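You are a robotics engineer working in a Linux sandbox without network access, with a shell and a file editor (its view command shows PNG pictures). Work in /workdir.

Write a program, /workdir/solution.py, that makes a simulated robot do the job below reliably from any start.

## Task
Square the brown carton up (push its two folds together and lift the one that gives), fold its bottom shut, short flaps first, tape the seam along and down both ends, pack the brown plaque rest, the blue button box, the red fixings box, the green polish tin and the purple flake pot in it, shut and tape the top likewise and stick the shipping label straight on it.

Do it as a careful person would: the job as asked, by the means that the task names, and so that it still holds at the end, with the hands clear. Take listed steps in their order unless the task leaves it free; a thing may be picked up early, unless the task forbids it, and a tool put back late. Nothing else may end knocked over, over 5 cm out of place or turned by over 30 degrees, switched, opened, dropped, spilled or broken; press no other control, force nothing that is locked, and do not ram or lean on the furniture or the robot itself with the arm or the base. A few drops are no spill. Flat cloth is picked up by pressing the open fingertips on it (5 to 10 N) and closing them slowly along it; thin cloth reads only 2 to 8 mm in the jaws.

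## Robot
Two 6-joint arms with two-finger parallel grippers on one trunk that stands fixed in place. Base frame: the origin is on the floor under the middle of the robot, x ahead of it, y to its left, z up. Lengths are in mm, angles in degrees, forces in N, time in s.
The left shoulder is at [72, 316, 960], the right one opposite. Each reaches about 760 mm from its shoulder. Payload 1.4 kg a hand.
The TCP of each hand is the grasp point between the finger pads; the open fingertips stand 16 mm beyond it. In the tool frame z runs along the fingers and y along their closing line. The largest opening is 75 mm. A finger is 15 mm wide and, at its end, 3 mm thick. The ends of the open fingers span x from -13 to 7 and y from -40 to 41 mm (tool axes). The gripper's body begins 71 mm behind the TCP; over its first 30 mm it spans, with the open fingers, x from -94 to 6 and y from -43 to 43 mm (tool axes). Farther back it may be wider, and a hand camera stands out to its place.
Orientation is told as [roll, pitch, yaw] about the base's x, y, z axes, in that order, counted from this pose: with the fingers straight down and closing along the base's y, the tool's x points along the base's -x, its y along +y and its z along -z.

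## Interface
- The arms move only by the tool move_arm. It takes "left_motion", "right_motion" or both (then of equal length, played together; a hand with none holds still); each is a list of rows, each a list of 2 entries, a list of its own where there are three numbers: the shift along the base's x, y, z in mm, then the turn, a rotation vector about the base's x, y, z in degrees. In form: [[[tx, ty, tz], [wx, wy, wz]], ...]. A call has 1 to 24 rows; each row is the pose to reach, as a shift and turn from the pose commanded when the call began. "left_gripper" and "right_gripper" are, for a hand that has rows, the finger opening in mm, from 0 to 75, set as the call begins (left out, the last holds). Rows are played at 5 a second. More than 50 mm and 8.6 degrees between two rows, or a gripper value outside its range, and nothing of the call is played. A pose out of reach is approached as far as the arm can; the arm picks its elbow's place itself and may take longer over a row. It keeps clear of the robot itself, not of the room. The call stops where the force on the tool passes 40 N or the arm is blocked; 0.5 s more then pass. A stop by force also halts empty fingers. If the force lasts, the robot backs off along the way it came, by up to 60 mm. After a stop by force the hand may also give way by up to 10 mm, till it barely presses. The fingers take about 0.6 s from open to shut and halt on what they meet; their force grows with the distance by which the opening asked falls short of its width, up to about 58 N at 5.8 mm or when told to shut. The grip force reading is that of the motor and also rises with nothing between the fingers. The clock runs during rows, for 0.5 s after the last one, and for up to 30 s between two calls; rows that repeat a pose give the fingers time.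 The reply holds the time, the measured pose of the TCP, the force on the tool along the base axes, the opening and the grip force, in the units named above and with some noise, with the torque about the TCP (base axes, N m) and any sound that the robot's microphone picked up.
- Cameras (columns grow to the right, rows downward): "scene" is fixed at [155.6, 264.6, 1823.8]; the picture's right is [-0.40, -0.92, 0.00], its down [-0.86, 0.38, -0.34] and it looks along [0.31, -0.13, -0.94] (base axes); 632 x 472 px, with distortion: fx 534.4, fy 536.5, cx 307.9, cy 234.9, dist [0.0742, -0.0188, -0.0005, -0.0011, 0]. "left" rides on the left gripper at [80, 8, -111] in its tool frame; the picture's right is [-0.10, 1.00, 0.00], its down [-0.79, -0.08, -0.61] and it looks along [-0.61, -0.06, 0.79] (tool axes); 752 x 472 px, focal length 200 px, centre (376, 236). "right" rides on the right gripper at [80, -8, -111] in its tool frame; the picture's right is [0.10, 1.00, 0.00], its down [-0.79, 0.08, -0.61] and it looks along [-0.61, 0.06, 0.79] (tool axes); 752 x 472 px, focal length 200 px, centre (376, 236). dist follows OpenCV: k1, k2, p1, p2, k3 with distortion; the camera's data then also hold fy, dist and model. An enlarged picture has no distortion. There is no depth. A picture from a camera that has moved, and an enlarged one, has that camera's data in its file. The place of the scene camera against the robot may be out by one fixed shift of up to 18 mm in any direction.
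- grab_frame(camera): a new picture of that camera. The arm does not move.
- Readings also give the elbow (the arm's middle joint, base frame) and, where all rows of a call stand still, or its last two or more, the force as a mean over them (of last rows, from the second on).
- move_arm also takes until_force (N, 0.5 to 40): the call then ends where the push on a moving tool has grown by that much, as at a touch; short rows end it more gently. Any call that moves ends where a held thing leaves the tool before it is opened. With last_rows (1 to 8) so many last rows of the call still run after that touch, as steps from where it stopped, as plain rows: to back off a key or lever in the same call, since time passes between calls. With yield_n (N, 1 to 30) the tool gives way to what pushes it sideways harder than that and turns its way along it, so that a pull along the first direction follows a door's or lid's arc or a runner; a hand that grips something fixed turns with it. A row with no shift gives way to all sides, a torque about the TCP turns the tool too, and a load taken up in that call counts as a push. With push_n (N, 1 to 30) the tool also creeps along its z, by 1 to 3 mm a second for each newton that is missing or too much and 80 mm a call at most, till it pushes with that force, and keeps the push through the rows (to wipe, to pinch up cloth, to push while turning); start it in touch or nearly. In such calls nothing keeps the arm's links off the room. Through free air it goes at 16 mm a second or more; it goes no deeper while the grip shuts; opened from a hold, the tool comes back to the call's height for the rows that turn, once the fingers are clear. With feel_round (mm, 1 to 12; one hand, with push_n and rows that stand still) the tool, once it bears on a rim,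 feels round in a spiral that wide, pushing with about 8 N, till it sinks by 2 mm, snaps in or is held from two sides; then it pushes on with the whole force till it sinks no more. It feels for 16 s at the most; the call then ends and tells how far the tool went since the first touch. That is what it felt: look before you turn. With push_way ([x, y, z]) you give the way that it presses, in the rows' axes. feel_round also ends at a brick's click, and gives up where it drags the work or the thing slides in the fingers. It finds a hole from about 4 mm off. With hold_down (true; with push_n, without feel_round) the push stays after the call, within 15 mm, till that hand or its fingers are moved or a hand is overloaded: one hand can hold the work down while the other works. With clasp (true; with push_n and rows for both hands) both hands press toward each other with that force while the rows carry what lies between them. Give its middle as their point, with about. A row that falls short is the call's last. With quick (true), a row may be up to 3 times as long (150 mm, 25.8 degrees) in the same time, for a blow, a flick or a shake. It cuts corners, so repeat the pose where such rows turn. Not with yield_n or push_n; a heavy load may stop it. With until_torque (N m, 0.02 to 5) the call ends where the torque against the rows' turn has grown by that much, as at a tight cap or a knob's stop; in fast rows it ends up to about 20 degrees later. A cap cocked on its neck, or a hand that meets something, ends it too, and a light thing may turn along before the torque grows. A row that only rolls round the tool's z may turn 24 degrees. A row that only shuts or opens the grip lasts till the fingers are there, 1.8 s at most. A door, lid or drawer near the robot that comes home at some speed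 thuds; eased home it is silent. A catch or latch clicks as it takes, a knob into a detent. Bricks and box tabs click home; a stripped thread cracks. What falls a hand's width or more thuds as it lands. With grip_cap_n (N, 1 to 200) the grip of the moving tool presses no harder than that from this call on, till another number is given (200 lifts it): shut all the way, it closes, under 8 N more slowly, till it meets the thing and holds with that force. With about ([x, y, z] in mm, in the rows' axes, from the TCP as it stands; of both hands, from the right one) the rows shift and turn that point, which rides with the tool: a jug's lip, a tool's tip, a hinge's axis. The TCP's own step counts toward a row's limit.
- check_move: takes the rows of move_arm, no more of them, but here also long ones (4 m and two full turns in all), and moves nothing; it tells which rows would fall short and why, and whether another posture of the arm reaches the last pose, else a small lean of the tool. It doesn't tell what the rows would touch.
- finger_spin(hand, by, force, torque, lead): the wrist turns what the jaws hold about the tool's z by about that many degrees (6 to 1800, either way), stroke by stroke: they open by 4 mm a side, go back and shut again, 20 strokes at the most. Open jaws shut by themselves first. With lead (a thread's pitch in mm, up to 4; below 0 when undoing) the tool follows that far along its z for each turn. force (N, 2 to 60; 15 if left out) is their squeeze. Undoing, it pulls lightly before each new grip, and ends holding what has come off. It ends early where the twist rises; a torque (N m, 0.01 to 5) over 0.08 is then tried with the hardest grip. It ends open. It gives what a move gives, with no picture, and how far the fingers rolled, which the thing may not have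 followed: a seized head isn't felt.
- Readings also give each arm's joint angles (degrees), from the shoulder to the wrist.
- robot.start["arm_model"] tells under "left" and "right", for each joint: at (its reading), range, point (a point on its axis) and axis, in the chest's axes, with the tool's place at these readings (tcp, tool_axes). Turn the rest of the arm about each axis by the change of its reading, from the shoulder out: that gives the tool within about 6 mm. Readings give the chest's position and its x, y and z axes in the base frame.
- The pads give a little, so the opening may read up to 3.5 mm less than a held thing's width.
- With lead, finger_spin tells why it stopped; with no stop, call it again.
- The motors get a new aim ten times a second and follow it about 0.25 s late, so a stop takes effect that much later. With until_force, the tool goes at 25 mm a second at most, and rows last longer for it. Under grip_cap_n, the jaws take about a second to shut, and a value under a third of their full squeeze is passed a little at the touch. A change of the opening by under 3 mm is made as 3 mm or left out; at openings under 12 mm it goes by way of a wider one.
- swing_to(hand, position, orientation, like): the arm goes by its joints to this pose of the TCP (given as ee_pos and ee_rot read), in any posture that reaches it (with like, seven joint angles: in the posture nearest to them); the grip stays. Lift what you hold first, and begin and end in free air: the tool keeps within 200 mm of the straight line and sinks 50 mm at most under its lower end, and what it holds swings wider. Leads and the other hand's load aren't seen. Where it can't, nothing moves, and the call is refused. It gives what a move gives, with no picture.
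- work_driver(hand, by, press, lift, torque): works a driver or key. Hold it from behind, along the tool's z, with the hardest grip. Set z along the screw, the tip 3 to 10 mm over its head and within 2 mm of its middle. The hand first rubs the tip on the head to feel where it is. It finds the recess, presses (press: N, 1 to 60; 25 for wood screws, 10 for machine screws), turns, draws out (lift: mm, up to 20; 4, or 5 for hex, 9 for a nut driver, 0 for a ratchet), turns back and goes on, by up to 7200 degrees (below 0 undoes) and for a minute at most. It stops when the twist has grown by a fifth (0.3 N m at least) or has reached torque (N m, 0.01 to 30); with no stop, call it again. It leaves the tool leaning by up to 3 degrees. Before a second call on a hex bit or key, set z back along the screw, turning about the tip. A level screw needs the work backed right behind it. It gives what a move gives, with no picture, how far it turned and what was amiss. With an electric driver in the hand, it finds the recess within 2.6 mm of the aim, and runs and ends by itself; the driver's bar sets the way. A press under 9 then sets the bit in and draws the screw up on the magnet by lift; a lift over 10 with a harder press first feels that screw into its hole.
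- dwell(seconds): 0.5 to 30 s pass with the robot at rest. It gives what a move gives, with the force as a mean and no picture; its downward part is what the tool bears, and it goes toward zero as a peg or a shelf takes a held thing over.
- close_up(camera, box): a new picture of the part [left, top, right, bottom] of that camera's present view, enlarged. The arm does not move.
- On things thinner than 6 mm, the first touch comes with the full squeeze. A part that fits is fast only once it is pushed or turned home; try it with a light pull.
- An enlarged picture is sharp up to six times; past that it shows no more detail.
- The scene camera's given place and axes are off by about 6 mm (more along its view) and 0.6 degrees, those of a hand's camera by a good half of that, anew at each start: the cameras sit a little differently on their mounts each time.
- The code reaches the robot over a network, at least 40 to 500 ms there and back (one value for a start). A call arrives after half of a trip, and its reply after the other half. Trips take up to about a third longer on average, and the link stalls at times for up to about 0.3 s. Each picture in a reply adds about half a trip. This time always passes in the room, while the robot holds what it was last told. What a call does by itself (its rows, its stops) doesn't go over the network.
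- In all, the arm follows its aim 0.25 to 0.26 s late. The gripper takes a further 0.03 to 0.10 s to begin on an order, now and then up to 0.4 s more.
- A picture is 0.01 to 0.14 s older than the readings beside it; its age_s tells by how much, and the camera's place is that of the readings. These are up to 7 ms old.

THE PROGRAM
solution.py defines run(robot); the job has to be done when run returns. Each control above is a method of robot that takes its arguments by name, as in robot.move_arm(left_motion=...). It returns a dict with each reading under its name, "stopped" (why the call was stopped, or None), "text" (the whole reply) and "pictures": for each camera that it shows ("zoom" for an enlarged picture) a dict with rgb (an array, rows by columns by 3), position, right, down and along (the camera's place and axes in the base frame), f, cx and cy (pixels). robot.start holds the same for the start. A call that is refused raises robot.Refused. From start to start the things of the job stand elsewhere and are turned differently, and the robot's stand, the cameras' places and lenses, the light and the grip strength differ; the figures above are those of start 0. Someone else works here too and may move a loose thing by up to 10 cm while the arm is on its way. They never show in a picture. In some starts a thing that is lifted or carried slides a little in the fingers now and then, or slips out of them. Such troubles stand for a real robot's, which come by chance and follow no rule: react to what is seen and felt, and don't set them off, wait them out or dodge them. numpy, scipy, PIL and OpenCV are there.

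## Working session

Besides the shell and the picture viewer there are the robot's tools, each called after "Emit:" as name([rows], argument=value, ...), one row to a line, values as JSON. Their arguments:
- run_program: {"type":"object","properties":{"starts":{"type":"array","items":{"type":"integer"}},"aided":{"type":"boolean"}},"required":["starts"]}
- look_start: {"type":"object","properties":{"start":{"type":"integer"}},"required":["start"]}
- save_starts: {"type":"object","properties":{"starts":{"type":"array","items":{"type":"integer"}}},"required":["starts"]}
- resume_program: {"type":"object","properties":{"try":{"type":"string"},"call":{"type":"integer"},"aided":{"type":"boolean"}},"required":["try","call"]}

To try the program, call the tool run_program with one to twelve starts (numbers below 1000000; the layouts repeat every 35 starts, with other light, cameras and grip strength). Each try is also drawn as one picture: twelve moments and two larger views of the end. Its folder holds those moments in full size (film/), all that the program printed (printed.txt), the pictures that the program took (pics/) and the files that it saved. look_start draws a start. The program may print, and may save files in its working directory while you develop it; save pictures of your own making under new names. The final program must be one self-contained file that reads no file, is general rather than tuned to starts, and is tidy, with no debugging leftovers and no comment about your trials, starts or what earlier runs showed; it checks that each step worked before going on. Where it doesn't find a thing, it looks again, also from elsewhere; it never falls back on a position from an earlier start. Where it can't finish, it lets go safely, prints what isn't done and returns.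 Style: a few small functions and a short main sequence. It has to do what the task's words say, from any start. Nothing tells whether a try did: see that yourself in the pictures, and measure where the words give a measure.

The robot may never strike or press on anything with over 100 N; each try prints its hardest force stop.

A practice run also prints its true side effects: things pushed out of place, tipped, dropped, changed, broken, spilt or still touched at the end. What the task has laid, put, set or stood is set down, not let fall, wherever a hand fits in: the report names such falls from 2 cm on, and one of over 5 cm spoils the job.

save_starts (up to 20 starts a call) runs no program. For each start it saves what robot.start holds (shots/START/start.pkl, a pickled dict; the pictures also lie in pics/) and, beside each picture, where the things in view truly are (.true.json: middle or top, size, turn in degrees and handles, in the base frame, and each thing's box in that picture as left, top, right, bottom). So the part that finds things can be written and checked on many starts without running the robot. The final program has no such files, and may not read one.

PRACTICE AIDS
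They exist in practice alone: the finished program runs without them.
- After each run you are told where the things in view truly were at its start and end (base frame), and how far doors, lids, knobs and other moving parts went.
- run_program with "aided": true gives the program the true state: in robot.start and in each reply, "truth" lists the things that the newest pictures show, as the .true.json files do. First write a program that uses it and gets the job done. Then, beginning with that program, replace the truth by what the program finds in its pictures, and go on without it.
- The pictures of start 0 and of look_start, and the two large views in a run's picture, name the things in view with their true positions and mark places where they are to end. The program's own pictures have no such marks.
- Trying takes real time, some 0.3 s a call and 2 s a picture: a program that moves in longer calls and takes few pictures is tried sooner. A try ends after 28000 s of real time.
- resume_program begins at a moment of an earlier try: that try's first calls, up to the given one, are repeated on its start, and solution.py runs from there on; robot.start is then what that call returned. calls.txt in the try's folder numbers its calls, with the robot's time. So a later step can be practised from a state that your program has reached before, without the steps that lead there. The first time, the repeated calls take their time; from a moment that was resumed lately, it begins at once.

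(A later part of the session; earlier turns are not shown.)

```bash
cd /workdir/dev; wc -l src/*; cat src/3_vision*
```

```text
  434 src/1_core.py
  140 src/2_calib.py
  211 src/3_vision.py
  413 src/4_steps.py
  184 src/5_pack.py
   27 src/9_main.py
 1409 total
# ---------------------------------------------------------------- shapes: lists of (corners, colour)

def rectangle(length, width, z, x=0, y=0, colour=None):
    return vec(x, y, z) + vec((1, 1, 0), (-1, 1, 0), (-1, -1, 0), (1, -1, 0)) * (length / 2, width / 2, 0), colour


def disc(length, width, z, x=0, y=0, colour=None):
    return vec(*[(x + length / 2 * cos(a), y + width / 2 * sin(a), z) for a in range(0, 360, 15)]), colour


def line(*ends):
    return vec(*ends), None


def rim(faces, place):
    """Points along the outline of a shape's first face."""
    corners = faces[0][0] @ place.axes.T + place.at()
    return np.concatenate(np.linspace(corners, np.roll(corners, 1, 0), 200 // len(corners)))


LENGTH, WIDTH, DEPTH, FLAP, CARD, TAPE = 240, 170, 101, 85, 3.5, 48
BOARD, GUN_HEIGHT, LABEL_HEIGHT = 15, 44, 90
OPEN, SHUT = (0, 0), (90, 90)
WHITE, DARK, RED, ORANGE = (238, 234, 230), (75, 72, 72), (215, 60, 45), (205, 120, 45)

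FLAT_CARTON = [rectangle(271, 410, 11), line((50, 35, 13), (135, 35, 13)), line((-50, 35, 13), (-135, 35, 13))]
TABLE_EDGE = [line(-550 * Y, 550 * Y)]
PACKING_BOARD, ORDER_BOARD = [rectangle(340, 280, BOARD, colour=DARK)], [rectangle(200, 320, BOARD)]
GUN = [disc(108, 108, 68, 39, 10, ORANGE), disc(108, 108, 20, 39, 10), disc(74, 74, 71, 39, 10, RED),
       disc(24, 24, 69, 142, -47), rectangle(121, 21, 58, -92.5, -18, RED), rectangle(121, 21, 30, -92.5, -18)]


class Item(namedtuple("Item", "name outline length width height top side slots", defaults=((),))):
    """A thing to be packed, with the colours of its top and its sides and the widths of slots along its top."""

    @property
    def twist(self):
        return 90 * (self.outline is rectangle)

    def shape(self, floor=BOARD):
        faces = [(self.width, self.height, self.top), (self.width, 0, self.side)] + [(slot, self.height, None) for slot in self.slots]
        return [self.outline(self.length, width, floor + z, colour=colour) for width, z, colour in faces]


ITEMS = [Item("brown plaque rest", rectangle, 130, 42, 24, (125, 85, 60), (90, 55, 40), (11,)),
         Item("blue button box", rectangle, 100, 56, 28, (75, 98, 140), (45, 62, 95)),
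         Item("red fixings box", rectangle, 62, 42, 30, (240, 108, 92), (165, 45, 35)),
         Item("green polish tin", disc, 52, 52, 22, (70, 170, 105), None),
         Item("purple flake pot", disc, 43, 43, 38, WHITE, (85, 60, 115))]


def label_shape(height):
    return [rectangle(114, 76, height, colour=WHITE)]


def standing(floor, upper=OPEN, shear=90):
    """The carton with its length along y and its walls from `floor` up; `upper` holds the short and long flaps' folds."""
    short, long = (WIDTH + CARD) / 2 * vec(sin(shear), -cos(shear), 0), (LENGTH + CARD) / 2 * Y
    ring = vec(short + long, long - short, -short - long, short - long) + (floor + DEPTH) * Z
    faces = []
    for a, b, fold, drop in zip(ring, np.roll(ring, -1, 0), upper * 2, (3, 0) * 2):
        flap, hinge = FLAP * (np.cross(Z, unit(b - a)) * sin(fold) + Z * cos(fold)), -drop * Z * (fold != 0)
        cut = CARD * unit(np.cross(flap, b - a))
        faces += [(vec(a, b, b + way, a + way) + start, None)
                  for start, way in ((0, -a[2] * Z), (hinge, flap), (hinge + flap - cut / 2, cut))]
    return faces


def taped(floor):
    return standing(floor, SHUT) + [rectangle(TAPE, LENGTH + 2 * CARD, floor + DEPTH + CARD)]


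def lying(faces, middle, shear=90):
    """The standing carton, tipped toward the robot; the height `middle` comes to x = 0."""
    return [((corners - middle * Z) @ turn(90 * Y) + (WIDTH / 2 * sin(shear) + CARD) * Z - WIDTH / 2 * cos(shear) * Y, None)
            for corners, _ in faces]


# ---------------------------------------------------------------- finding things

def overhead(views, height, middle=(480, 0), reach=(400, 720), size=2):
    """The median of all views, redrawn from straight above for things of this height."""
    rows, columns = (np.arange(-r, r + size, size) for r in reach)
    grid = np.stack(np.broadcast_arrays(middle[0] - rows[:, None], middle[1] - columns, height), -1)
    layers, count = [], 0
    for view in views:
        pixels = view.pixels(grid)
        shown = view.shows(pixels)[..., None]
        layers.append(np.where(shown, sample(view.rgb, pixels), 255))
        count = count + shown
    rgb = np.take_along_axis(np.sort(layers, axis=0), count[None] // 2, axis=0)[0]
    return View("overhead", dict(rgb=rgb, position=(*middle, height + 1e5), right=-Y, down=-X, along=-Z,
                                 f=1e5 / size, cx=len(columns) / 2, cy=len(rows) / 2))


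def hue(rgb):
    total = np.sum(rgb, -1, keepdims=True, dtype=np.float32) + 30
    return np.concatenate([np.float32(rgb) / total, .15 * np.log(total)], -1)


def unhidden(points, eye, faces):
    seen, rays = np.ones(len(points), bool), unit(eye - points)
    for corners, _ in faces:
        if len(corners) > 2:
            sides = unit(np.roll(corners, -1, 0) - corners)
            normal = unit(np.cross(sides[0], sides[1]))
            reach = (corners[0] - points) @ normal / (rays @ normal + 1e-9)
            inset = np.cross(sides, (points + rays * reach[:, None])[:, None] - corners) @ normal
            seen &= (reach < 2) | (inset.min(1) < 2)
    return seen


def evidence(view, faces, place, grain):
    """What the view should show of a shape near this place: points, weights, tangents or None, map to read them in."""
    eye = (view.eye - place.at()) @ place.axes
    scale = view.focal[0] / np.linalg.norm(eye - faces[0][0].mean(0))
    blur = .6 * grain * scale
    sides = {tuple(np.round(a + b, 2)): (a, b - a) for corners, _ in faces for a, b in zip(corners, np.roll(corners, -1, 0))}.values()
    spacing = sum(np.linalg.norm(side) for _, side in sides) / (150 if grain > 4 else 500)
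    points, tangents = np.swapaxes([(a + side * (i + .5) / n, unit(side)) for a, side in sides
                                    for n in [1 + int(np.linalg.norm(side) / spacing)] for i in range(n)], 0, 1)
    seen = unhidden(points, eye, faces)
    # Edges that coincide in the picture count once.
    spots = view.pixels(points[seen] @ place.axes.T + place.at()) / (scale * spacing)
    lengths = spacing / np.exp(-distances(spots, spots) ** 2).sum(1).clip(1)
    yield points[seen], lengths, tangents[seen], blurred(view.edges, blur) * max(1, blur / 1.5)
    for corners, colour in faces:
        if colour:
            ring = np.r_[corners, (corners + np.roll(corners, 1, 0)) / 2] if len(corners) == 4 else corners[::2]
            points = np.concatenate([ring + share * (ring.mean(0) - ring) for share in (.15, .3, .6)])
            alike = np.exp(-((hue(view.rgb) - hue(colour)) ** 2).sum(2) / .09 ** 2)
            yield points[unhidden(points, eye, faces)], 1, None, blurred(alike, blur)


# `score` tells how well edges and colours match, `support` is the length of edges found less that of edges missed.
Fit = namedtuple("Fit", "place score support")
LEAST_SCORE = .38


def search(views, faces, guess, reach, twist, grain):
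    """The best of the places on a grid round the guess."""
    radius = max(np.hypot(*corners[:, :2].T).max() for corners, _ in faces)
    xs, ys, yaws = (np.linspace(-r, r, 1 + 2 * int(np.ceil(r / step)))
                    for r, step in ((reach, grain), (reach, grain), (twist, np.degrees(1.3 * grain / radius))))
    shifts = np.stack(np.meshgrid(xs, ys, 0), -1).reshape(-1, 1, 3) + guess.at()
    totals, counts, support = np.zeros((2, len(yaws), len(shifts))), np.ones((2, len(yaws), len(shifts))), np.zeros(len(yaws))
    for view in views:
        for points, weights, tangents, chart in evidence(view, faces, guess, grain):
            for i, yaw in enumerate(yaws if len(points) else []):
                frame = turn((guess.yaw + yaw) * Z).T
                pixels = view.pixels(points @ frame + shifts)
                values, shown = sample(chart, pixels), view.shows(pixels) * np.float32(weights)
                if tangents is not None:
                    u, v = unit(view.pixels((points + tangents) @ frame + guess.at()) - pixels[len(shifts) // 2] + 1e-6).T
                    values = values[..., 0] * (v * v - u * u) - values[..., 1] * 2 * u * v
                    support[i] += ((values.clip(0, 1) * shown).max(0) - shown.max(0) / 2).sum()
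                totals[int(tangents is None), i] += (values * shown).sum(1)
                counts[int(tangents is None), i] += shown.sum(1)
    edges, colours = totals / counts.max((1, 2), keepdims=True)
    scores = edges * (np.sqrt(colours) if any(colour for _, colour in faces) else 1)
    i, k = np.unravel_index(scores.argmax(), scores.shape)
    return Fit(Place(*shifts[k, 0, :2], guess.yaw + yaws[i]), scores[i, k], support[i])


def fit(views, faces, guess, reach, twist):
    """Where the shape lies, within `reach` and `twist` of the guess."""
    radius = max(np.hypot(*corners[:, :2].T).max() for corners, _ in faces)
    for grain in (7, 2.3, .7):
        best = search(views, faces, guess, reach, twist, grain)
        guess, reach, twist = best.place, grain * max(1.3, 280 / max(radius, 60)), min(twist, np.degrees(1.7 * grain / radius))
    return best


def best_fit(views, shapes, guess, reach, twist):
    return max(((state, fit(views, faces, guess, reach, twist)) for state, faces in shapes.items()), key=lambda f: f[1].support)


def corners_of(shapes, place):
    return np.concatenate([corners for faces in shapes.values() for corners, _ in faces]) @ place.axes.T + place.at()


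def glimpse(rig, shapes, guess, cameras, reach, twist, clutter=None):
    """Given a thing's possible shapes by state: the state that new pictures show best, and its fit."""
    region = np.concatenate([corners_of(shapes, guess) + .7 * reach * way for way in (X, -X, Y, -Y)])
    views = [rig.look(camera, region) for camera in cameras]
    if clutter is not None:
        for view in views:
            view.blank(clutter)
    return best_fit(views, shapes, guess, reach, twist)


def locate(rig, name, shapes, guess, cameras=CAMERAS, reach=115, twist=15, clutter=None):
    """Looks for a thing near the guess, then more widely and from elsewhere. Gives its state and place."""
    for shift in (ZERO, vec(-30, 0, 50), vec(70, 0, 20)):
        if shift.any():
            rig.move(**{hand: rig.shifted(hand, shift) for hand in SIDE if hand in cameras}, rest=1)
            reach, twist = reach + 60, max(twist, min(2.5 * twist, 90))
        state, (place, score, _) = glimpse(rig, shapes, guess, cameras, reach, twist, clutter)
        if score > LEAST_SCORE:
            return state, place
    raise Failed(f"the {name} is not to be seen")


def home_in(rig, hand, opening, name, shape_at, viewpoint, place, **options):
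    """Looks at a thing from the viewpoint that goes with its place, till two looks agree."""
    for _ in range(5):
        rig.move(**{hand: [viewpoint(place)]}, grip=opening, rest=2)
        guess, place = place, locate(rig, name, {"at rest": shape_at(place)}, place, [hand], **options)[1]
        if place.near(guess, 9, 6):
            return place
    raise Stopped(f"the looks at the {name} do not agree")
```

```bash
cd /workdir/dev; cat src/4_steps*
```

```text
# ---------------------------------------------------------------- the bench

class Bench:
    """Where the things of the job were last seen, and where the carton is worked on."""

    def __init__(self, rig):
        views = survey(rig)
        points = adjust(rig, views)

        def find(faces, guess, reach, twist):
            for view in views:
                view.eye, view.axes = rig.camera_pose(view.camera, view.joints, rig.errors[view.camera])
            return fit([overhead(views, faces[0][0][0, 2])], faces, guess, reach, twist)[0]

        self.carton = find(FLAT_CARTON, Place(450, 0, 0), 200, 40)
        x, y, z = ((points - self.carton.at()) @ self.carton.axes).T
        rig.table = rig.table + (np.median(z[(abs(x) < 130) & (abs(y) < 200)]) - 13.5) * Z
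        self.board = find(PACKING_BOARD, Place(470, -380, 0), 200, 20)
        self.gun = find(GUN, self.board, 200, 40)
        self.label = find(label_shape(LABEL_HEIGHT), self.board, 150, 15)
        self.items = {item: find(item.shape(), Place(480, 400, 0), 320, item.twist) for item in ITEMS}
        self.order = find(ORDER_BOARD, Place(*np.mean(list(self.items.values()), 0)[:2], self.items[ITEMS[0]].yaw), 40, 5)
        x, y, z = points.T
        self.plan(find(TABLE_EDGE, Place(300, 0, 0), 140, 6).x, np.percentile(np.r_[x[(x > 540) & (abs(y + 30) < 110) & (z > 40)], 900], 5))

    def plan(self, table_edge, free_to):
        edge = max(self.board.at(-170, 140)[1], self.board.at(170, 140)[1], self.gun.at(39, 10)[1] + 52)
        goods = np.concatenate([rim(item.shape(), place) for item, place in self.items.items()])
        self.obstacles = np.r_[goods, rim(ORDER_BOARD, self.order), rim(PACKING_BOARD, self.board), rim(GUN, self.gun),
                               rim(TABLE_EDGE, Place(free_to - 15, 0, 0))]
        self.spot = Place(max(table_edge + 100, 415), max(edge + 220, min(goods[:, 1].min() - 240, 0)), 0)
        self.taping = Place(max(np.clip(free_to - 190, 425, 445), table_edge + 70), max(edge + 120, -45), -81)
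        self.packing = self.spot._replace(x=min(self.spot.x, self.taping.x - 10))
        self.turning = self.spot._replace(y=max(self.spot.y, edge + 258))
        self.flat = max((Place(x, y, 0) for x in np.arange(max(table_edge + 60, 290), 530, 10)
                         for y in edge + np.arange(200, 270, 3)), key=self.ease_of_opening)

    def ease_of_opening(self, flat):
        """Room for the flat carton and for a finger beside each fold, less a little for lying off the spot."""
        x, y, z = ((self.obstacles - flat.at()) @ flat.axes).T
        carton = np.maximum(abs(x) - 130, abs(y) - 200)
        fingers = np.max([abs(y) - np.where(y > 0, 214 + z, 220 + .3 * z), -12 - x, x - 8 - z], axis=0)
        return min(carton.min(), fingers.min(), 14) - abs(vec(*flat) - self.spot) @ (.08, .02, .5)


def see_carton(rig, bench, shapes, guess=None):
    guess = guess or bench.carton
    stand_back(rig, bench.spot.y)
    state, bench.carton = locate(rig, "carton", shapes, guess)
    return state


# ---------------------------------------------------------------- squaring up

def finger(hand, lean, yaw=0):
    """Fingers that lean in from the hand's own side."""
    return pointing(yaw, 0, -SIDE[hand] * lean)


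def drag_flat(rig, start, goal):
    def press(hand, place, height, force=0):
        return place.aim((0, 130 * SIDE[hand], height), place.axes.T @ DOWN, -force * Z)

    rig.both(press, [(start, 130), (start, 25)], grip=0)
    beyond = Place(*(goal.at() + 8 * unit(goal.at() - start.at()))[:2], goal.yaw)
    rig.both(press, [(start, 10, 5)] * 3 + [(beyond, 10, 5), (goal, 16)], step=10)
    rig.both(press, [(goal, 130)])


def left_fold(base, shear, force=0):
    y, z = np.interp(shear, (45, 75, 110), (122, 117, 135)), np.interp(shear, (45, 75), (1, 30))
    return base.aim((0, y, z), finger("left", np.interp(shear, (70, 110), (28, 50))), -force * Y)


def prise(rig, base):
    """Pushes the two folds together and lifts the right one as it gives. `base` is the wall on the table."""
    def at_fold(hand, shear, force=0, away=0, up=0):
        along, out = vec(0, -cos(shear), sin(shear)), vec(0, -sin(shear), -cos(shear))
        fold, share = WIDTH * along - LENGTH / 2 * Y, np.interp(shear, (30, 90), (0, 1))
        point = fold + (1 - share) * vec(0, -5, -6) + share * (6 * out - 16 * along + 3 * Z)
        aim = base.aim(point, finger("right", np.interp(shear, (20, 90), (0, 15))), force * unit(122 * Y - fold))
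        aim = aim if hand == "right" else left_fold(base, min(shear, 52), force)
        return aim.shifted(vec(0, SIDE[hand] * away, felt_table[hand] + up))

    felt_table = dict.fromkeys(SIDE, 0)
    rig.both(at_fold, [(2, 0, 11, 120), (2, 0, 11, 30)], grip=0)
    rig.both(at_fold, [(2, 0, 11, -11)], step=8, rest=1)
    felt_table = {hand: min(rig.where(hand)[2] - 1, 5) for hand in SIDE}
    rig.both(at_fold, [(2, 0, 11), *np.linspace((2, 0), (3.5, 10), 5)], step=12)
    if rig.span() < 385:
        raise Stopped("a finger has missed its fold")
    rig.both(at_fold, [*np.linspace((4, 13), (6, 24), 5), (8, 25)], step=12)
    rig.both(at_fold, [(12, 22), (20, 14), (30, 9), (45, 6), (60, 5), (75, 4)], step=20)
    rig.both(at_fold, [(60,), (45,), (30,), (20,), (15, 0, 15, 10), (15, 0, 15, 110)])


def overbend(rig, base, shear, goal, seconds):
    """Takes the raised fold between two fingers and bends the walls well past square, so that they spring back to it."""
    def top_fold(place, angle, push=0, press=0, away=0):
        y = np.interp(angle, (60, 90, 110), (42, 31, 24)) - LENGTH / 2 - WIDTH * cos(angle)
        return place.aim((0, y - away, WIDTH * sin(angle) + 7 + away), finger("right", np.interp(angle, (110, 150), (30, 0))),
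                         push * Y - press * Z, TIP + 20 * Y)

    stop, start = left_fold(base, shear), top_fold(base, shear)
    rig.grip("right", 40)
    rig.move([stop.shifted(vec(0, y, z)) for y, z in ((40, 150), (12, 10), (0, 0))],
             [start.shifted(vec(0, -y, z)) for y, z in ((70, 70), (22, 25), (18, 0), (0, 0))])
    stages = [(base, angle) for angle in (45, 60, 75) if angle > shear] + [(goal, angle) for angle in (90, 100, 110)]
    rig.move([left_fold(place, angle, 3) for place, angle in stages],
             [top_fold(place, angle, 3, np.interp(angle, (90, 110), (3, 10))) for place, angle in stages], step=25)
    rig.move(rig.shifted("left", vec(0, 40, 20), vec(0, 90, 60), vec(0, 170, 130)), [top_fold(goal, 115, 0, 8)])
    rig.move(right=[top_fold(goal, 125, 0, 4), top_fold(goal, 135, 0, 4)], step=8)
    rig.wait(seconds)
    rig.move(right=[top_fold(goal, angle, away=away) for angle, away in ((120, 0), (110, 0), (100, 0), (90, 8), (80, 15), (75, 50))],
             step=20)


SHEARS = {shear: lying(standing(FLAP, shear=shear), FLAP + DEPTH / 2, shear) for shear in range(10, 110, 8)}
SHEARS[2] = [(corners - WIDTH / 2 * Y, None) for corners, _ in FLAT_CARTON]


def square_up(rig, bench):
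    guess, most = bench.carton.moved(y=WIDTH / 2), 2
    for attempt in range(10):
        shear = see_carton(rig, bench, {shear: faces for shear, faces in SHEARS.items() if shear <= most}, guess)
        guess, flat = bench.carton, bench.carton.moved(y=-WIDTH / 2)
        if shear > 80:
            return
        with rig.backing_off():
            if shear > 10:
                guess, most = bench.spot._replace(x=np.clip(bench.spot.x, flat.x - 40, flat.x + 40)), 110
                overbend(rig, bench.carton, shear, guess, 5 if shear < 50 else 12)
            elif bench.ease_of_opening(flat) > bench.ease_of_opening(bench.flat) - 3 - 3 * attempt:
                most = 42
                prise(rig, bench.carton)
            else:
                guess = bench.flat.moved(y=WIDTH / 2)
                drag_flat(rig, flat, bench.flat)
    raise Failed("the carton does not stay square")


# ---------------------------------------------------------------- moving the carton

BOTTOM_UP, UPRIGHT = FLAP, 2


def tip_forward(rig, start, hold, goal, set_down):
    """Clasps the short walls at `hold` (x, z), gives the carton a quarter turn and stands it on the goal."""
    def clasp(hand, place, point, pitch, force=8, away=0, spread=60):
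        s = SIDE[hand]
        return place.aim((point[0], s * (LENGTH / 2 + CARD + away), point[1]), pointing(90 * s, -spread, s * pitch),
                         -s * force * Y, TIP_EDGE)

    # A low hold leaves the last degrees to the table, so that the hands stay above what lies beside the carton.
    short = np.interp(set_down[1], (100, 130), (18, 0))
    touch = set_down + (hold[1] * (cos(short) - 1) - set_down[1] * sin(short), hold[1] * sin(short))
    last = 22 - short
    rig.grip("left", 52)
    rig.grip("right", 0)
    rig.both(clasp, [(start, (hold[0], 205), -50, 0, 60, 40), (start, hold + (0, 8), -68, 0, 20, 40)])
    rig.both(clasp, [(start, hold, -68, 0), (start, hold, -68)], step=15, rest=2)
    rig.both(clasp, [(start, hold + (0, 40), -68), (goal, (0, 205), -53), (goal, (touch[0], 205), -23),
                     (goal, touch + (0, 30), last)], step=25)
    rig.both(clasp, [(goal, touch, last), (goal, set_down, last, 5, 0, 60 - short / 2)], step=10, rest=2)
    rig.both(clasp, [(goal, set_down, last, 0, 0, 60 - short / 2), (goal, set_down + (0, 10), last, 0, 10, 35)], step=15)
    rig.both(clasp, [(goal, set_down + (0, 80), 10, 0, 55, 45)])


def slide(rig, floor, half, way):
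    """Pinches two opposite walls, `half` from the middle, and leads the carton along the way."""
    def pinch(hand, place, force=0, away=0, up=0):
        s = SIDE[hand]
        aim = place.aim((0, s * (half + CARD + away), max(92, floor + 35) + up), DOWN, -s * force * Y)
        return aim._replace(axes=finger(hand, 55 - up / 4, .8 * place.yaw + 10 * s))

    rig.both(pinch, [(way[0], 0, 50, 60), (way[0], 0, 20)], grip=0)
    rig.both(pinch, [(way[0],)] + [(place, 5) for place in way] + [(way[-1],)], step=18)
    rig.both(pinch, [(way[-1], 0, 20), (way[-1], 0, 50, 60)])


def bring(rig, bench, floor, faces, goal):
    """Slides and turns the standing carton to the goal, an eighth of a turn at a time."""
    for _ in range(7):
        start = bench.carton
        if start.near(goal, 12, 3.5):
            return
        error = goal.yaw - start.yaw
        first = wrap(start.yaw + 8 * np.sign(error), 90) - 8 * np.sign(error)
        last = np.clip(first + error, -45, 45)
        pivot = bench.packing if abs(error) > 10 else start
        end = goal if last == first + error else pivot
        way = [start._replace(yaw=first)] + [Place(*p) for p in np.linspace((start.x, pivot.y, first), (*pivot[:2], last), 5)]
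        with rig.backing_off():
            slide(rig, floor, (LENGTH if abs(wrap(start.yaw - first, 180)) < 45 else WIDTH) / 2, way + [end._replace(yaw=last)])
        see_carton(rig, bench, {0: faces}, end._replace(yaw=start.yaw + last - first))
    raise Failed("the carton cannot be slid into place")


def turn_over(rig, bench, before, after, hold, set_down):
    for _ in range(3):
        with rig.backing_off():
            tip_forward(rig, bench.carton, vec(*hold), bench.turning, vec(*set_down))
        if see_carton(rig, bench, {False: before, True: after}, bench.turning):
            return
    raise Failed("the carton cannot be turned over")


def stand_bottom_up(rig, bench):
    turn_over(rig, bench, SHEARS[90], standing(BOTTOM_UP), (0, 138), (50, 136))


def stand_upright(rig, bench):
    on_its_side = lying(standing(UPRIGHT), UPRIGHT + DEPTH / 2)
    bring(rig, bench, BOTTOM_UP, taped(BOTTOM_UP), bench.turning)
    turn_over(rig, bench, taped(BOTTOM_UP), on_its_side, (-15, 143), (8, 103))
    turn_over(rig, bench, on_its_side, standing(UPRIGHT), (-40, 138), (50, 95))


# ---------------------------------------------------------------- flaps and tape

def at_flap(hand, place, hinge, axes, angle, force, away, radius):
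    inward = -SIDE[hand] * Y
    along, out = inward * sin(angle) + Z * cos(angle), Z * sin(angle) - inward * cos(angle)
    point = hinge[1] * Z - hinge[0] * inward + radius * along + (CARD + away) * out
    return place._replace(yaw=wrap(place.yaw, 90)).aim(point, axes, -force * out, TIP_EDGE)


def fold_short_flaps(rig, bench, floor):
    """Bends both short flaps far in, so that they spring back to about level."""
    def flap(hand, angle, force=0, away=0):
        axes = pointing(-90 * SIDE[hand], np.interp(angle, (0, 90, 135, 160), (60, 45, 30, 10)))
        return at_flap(hand, bench.carton, (LENGTH / 2, floor + DEPTH), axes, angle, force, away, 57)

    for _ in range(3):
        with rig.backing_off():
            rig.both(flap, [(-20, 0, 50), (-20, 0, 10)], grip=0)
            rig.both(flap, [(0,), (22, 2), (45, 3), (68, 3), (90, 3), (110, 3), (130, 3), (150, 3)], step=20)
            rig.wait(22)
            rig.both(flap, [(110,), (85,), (70, 0, 30), (30, 0, 70)])
        if see_carton(rig, bench, {angle: standing(floor, (angle, 0)) for angle in (0, 50, 72, 79, 82, 85, 88)}) > 75:
            return
    raise Failed("the short flaps do not stay folded")


def holding(seam, top, y=-8, up=0, force=11, against=0):
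    return seam.aim((-10, y, top + 2 + up), finger("left", 58, 5), vec(against, 0, -force))


def fold_long_flaps(rig, bench, floor):
    """Shuts both long flaps and leaves the left finger on the seam."""
    def flap(hand, angle, force=0, away=0):
        return at_flap(hand, bench.carton, (WIDTH / 2, floor + DEPTH + 2), finger(hand, 58, 12 * SIDE[hand]), angle, force, away, 57)

    seam, top = bench.carton.moved(yaw=90), floor + DEPTH + 4
    rig.both(flap, [(0, 0, 60), (0, 0, 15)], grip=0)
    rig.both(flap, [(0,), (22, 3)], step=20)
    for force in range(9, 26, 4):
        rig.both(flap, [(28, force)], rest=6)
        if rig.span() < 113:
            break
    else:
        raise Stopped("the long flaps jam on the short ones")
    rig.both(flap, [(50, 4), (68, 3), (90, 6)], step=20)
    rig.wait(8)
    rig.move([holding(seam, top, 25, 8, 0), holding(seam, top, -8, 8, 0), holding(seam, top)], step=12)
    rig.move(right=rig.shifted("right", vec(0, -15, 30), vec(0, -80, 70)) + [watching("right", seam.y)], rest=1)


GUN_GRIP, GUN_HAND = vec(-55, -18, 0), pointing(0, 14)
GUN_MIDDLE, ROLLER = (vec((35, -5, 0), (142, -47, 0)) - GUN_GRIP) @ GUN_HAND


def at_gun(place, up=0):
    return place.aim(GUN_GRIP + (GUN_HEIGHT + up) * Z, GUN_HAND, at=ZERO)


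def handle_outline(rig):
    """The pixels that the gripped red handle takes up in the right hand's picture."""
    red, green, blue = np.float32(rig.look("right").rgb[:215, 250:500]).transpose(2, 0, 1)
    blobs = cv2.findContours(np.uint8(.6 * red + blue > 2 * green), cv2.RETR_EXTERNAL, cv2.CHAIN_APPROX_SIMPLE)[0]
    if not blobs:
        raise Stopped("the tape gun is not in the hand")
    return cv2.fillConvexPoly(np.zeros(red.shape), cv2.convexHull(max(blobs, key=cv2.contourArea)), 1) > 0


def grip_gun(rig, bench, guess):
    """Grips the gun where it lies, on its board or on the table."""
    def level(place):
        return 0 if lies_in(place.moved(39, 10), bench.board, 340, 280) else -BOARD

    def shape_at(place):
        return [(corners + level(place) * Z, colour) for corners, colour in GUN]

    found = home_in(rig, "right", 55, "tape gun", shape_at, lambda place: at_gun(place, 170), guess, twist=30)
    rig.move(right=[at_gun(found, 50), at_gun(found, level(found))], step=25, rest=1)
    if not rig.take("right", Load(at_gun(bench.gun), 22, 3.2, GUN_MIDDLE)):
        raise Stopped("the fingers have missed the tape gun")


def lift_gun(rig):
    rig.move(right=rig.shifted("right", 10 * Z, 200 * Z), step=30, rest=2)


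def at_roller(place, x, z, slope, force=ZERO):
    return place.aim((x, 0, z), turn(90 * X) @ turn(-slope * Z) @ GUN_HAND, force, ROLLER)


def beside(seam, top):
    return at_roller(seam.moved(0, -170, -20), 110, top + 45, 48)


def take_gun(rig, bench, ready):
    """Brings the gun to the ready pose. If it swivels in the fingers, it is laid down and taken anew."""
    def sits_firmly():
        return (handle_outline(rig) ^ seated).sum() < .25 * seated.sum()

    for _ in range(5):
        grip_gun(rig, bench, bench.gun)
        seated = handle_outline(rig)
        lift_gun(rig)
        if sits_firmly():
            rig.swing(right=ready)
            if sits_firmly():
                return
        rig.put_back("right")
    raise Failed("the tape gun does not sit firmly in the fingers")


def lay_gun_down(rig, bench):
    """Lays the gun in its place. If it has slipped out, it is looked for and picked up first."""
    for _ in range(5):
        with rig.backing_off():
            if "right" in rig.load and not rig.holds("right"):
                rig.swing(grip=55, rest=2, left=watching("left"), right=bench.gun.aim((-110, 0, 370), pointing(0, 25)))
                grip_gun(rig, bench, locate(rig, "tape gun", {"at rest": GUN}, bench.gun, ["scene", "right"], 220, 90)[1])
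                lift_gun(rig)
            rig.put_back("right")
            return
    raise Failed("the tape gun cannot be laid back")


def run_tape(rig, seam, top):
    """Rolls a strip up the far wall, along the seam and down the near wall. Tells whether it sounded whole."""
    def roller(x, z, *more):
        return at_roller(seam, x, top + z, *more)

    def roll(held_at, stages, step):
        rig.move([holding(seam, top, held_at, against=-stage[3][0] if stage[3:] else 0) for stage in stages],
                 [roller(*stage) for stage in stages], step=step)
        if np.linalg.norm(rig.where("right", ROLLER) - rig.aim["right"].point) > 35:
            raise Stopped("the tape gun has caught on the carton")

    wall, edge = LENGTH / 2 + 15, LENGTH / 2 - 8
    rig.move(right=[roller(wall + 20, 40, 60)])
    roll(-8, [(wall + 17, -68, 76)], 15)
    rig.heard = ""
    roll(-8, [(wall, -68, 76, -7 * X)] * 2 + [(wall, -10, 68, -7 * X)], 5)
    began = "rip" in rig.heard
    roll(-8, [(wall + 3, -10, 68), (wall + 3, 24, 60), (102, 24, 55), (96, 12, 55, -7 * Z), (50, 12, 52, -8 * Z)], 9)
    rig.move([holding(seam, top, y, 25, 0) for y in (-3, 50)] + [holding(seam, top, 50)], step=15)
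    roll(50, [(40, 12, 52, -9 * Z), (-edge, 12, 45, -9 * Z), (-edge, 18, 45), (-wall - 5, 18, 40), (-wall - 5, -14, 36)], 10)
    roll(50, [(-wall, -14, 36, 9 * X), (-wall, -30, 36, 9 * X)], 5)
    whole = began and "snap" not in rig.heard
    roll(50, [(-wall, -60, 35, 9 * X), (-wall, -60, 49, 8 * X), (-wall, -60, 60, 8 * X)], 5)
    roll(50, [(-wall - 22, -60, 60), (-wall - 22, 30, 55)], 15)
    rig.move(right=[roller(-80, 45, 50), beside(seam, top)])
    rig.move(rig.shifted("left", vec(0, 10, 40), vec(0, 100, 80)))
    return whole


def is_taped(rig, seam, top):
    """Whether tape, warmer in colour than the card, lies on both sides of the whole seam and down the near wall."""
    middles = [seam.at(x, 0, top) for x in range(-110, 111, 10)] + [seam.at(-LENGTH / 2 - CARD, 0, top - z) for z in (14, 24, 34)]
    points = np.array(middles)[:, None] + np.r_[-12:-3, 4:13, -60:-51, 52:61][:, None] * seam.axes[:, 1]
    view = rig.look("right", points.reshape(-1, 3))
    rgb = sample(view.rgb, view.pixels(points)) + 1.0
    warmth = np.log(rgb[..., 0] / rgb[..., 2]).reshape(len(points), 4, -1).mean(2)
    return (warmth[:, :2].min(1) - warmth[:, 2:].mean(1)).min() > .06


def shut_and_tape(rig, bench, floor):
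    fold_short_flaps(rig, bench, floor)
    held = {angle: standing(floor, (90 if angle else 86, angle)) for angle in (0, 50, 90)}
    free = {**held, 78: standing(floor, (90, 78)), 90: taped(floor)}
    fold, top = 0, floor + DEPTH + 4
    for _ in range(6):
        bring(rig, bench, floor, free[fold], bench.taping)
        whole = False
        with rig.backing_off():
            fold_long_flaps(rig, bench, floor)
            fold, bench.carton = locate(rig, "carton", held if fold < 78 else {90: free[90]}, bench.carton, ["scene", "right"])
            if fold != 90:
                raise Stopped("a long flap has sprung up")
            seam = bench.carton.moved(yaw=90)
            take_gun(rig, bench, beside(seam, top))
            whole = run_tape(rig, seam, top)
        lay_gun_down(rig, bench)
        fold = see_carton(rig, bench, {90: free[90]} if whole else free)
        if whole and is_taped(rig, bench.carton.moved(yaw=90), top):
            return
    raise Failed("no whole strip of tape stays on the seam")


def shut_bottom(rig, bench):
    bring(rig, bench, BOTTOM_UP, standing(BOTTOM_UP), bench.spot)
    shut_and_tape(rig, bench, BOTTOM_UP)


def shut_top(rig, bench):
    bring(rig, bench, UPRIGHT, SPREAD[-40], bench.packing)
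    shut_and_tape(rig, bench, UPRIGHT)
```

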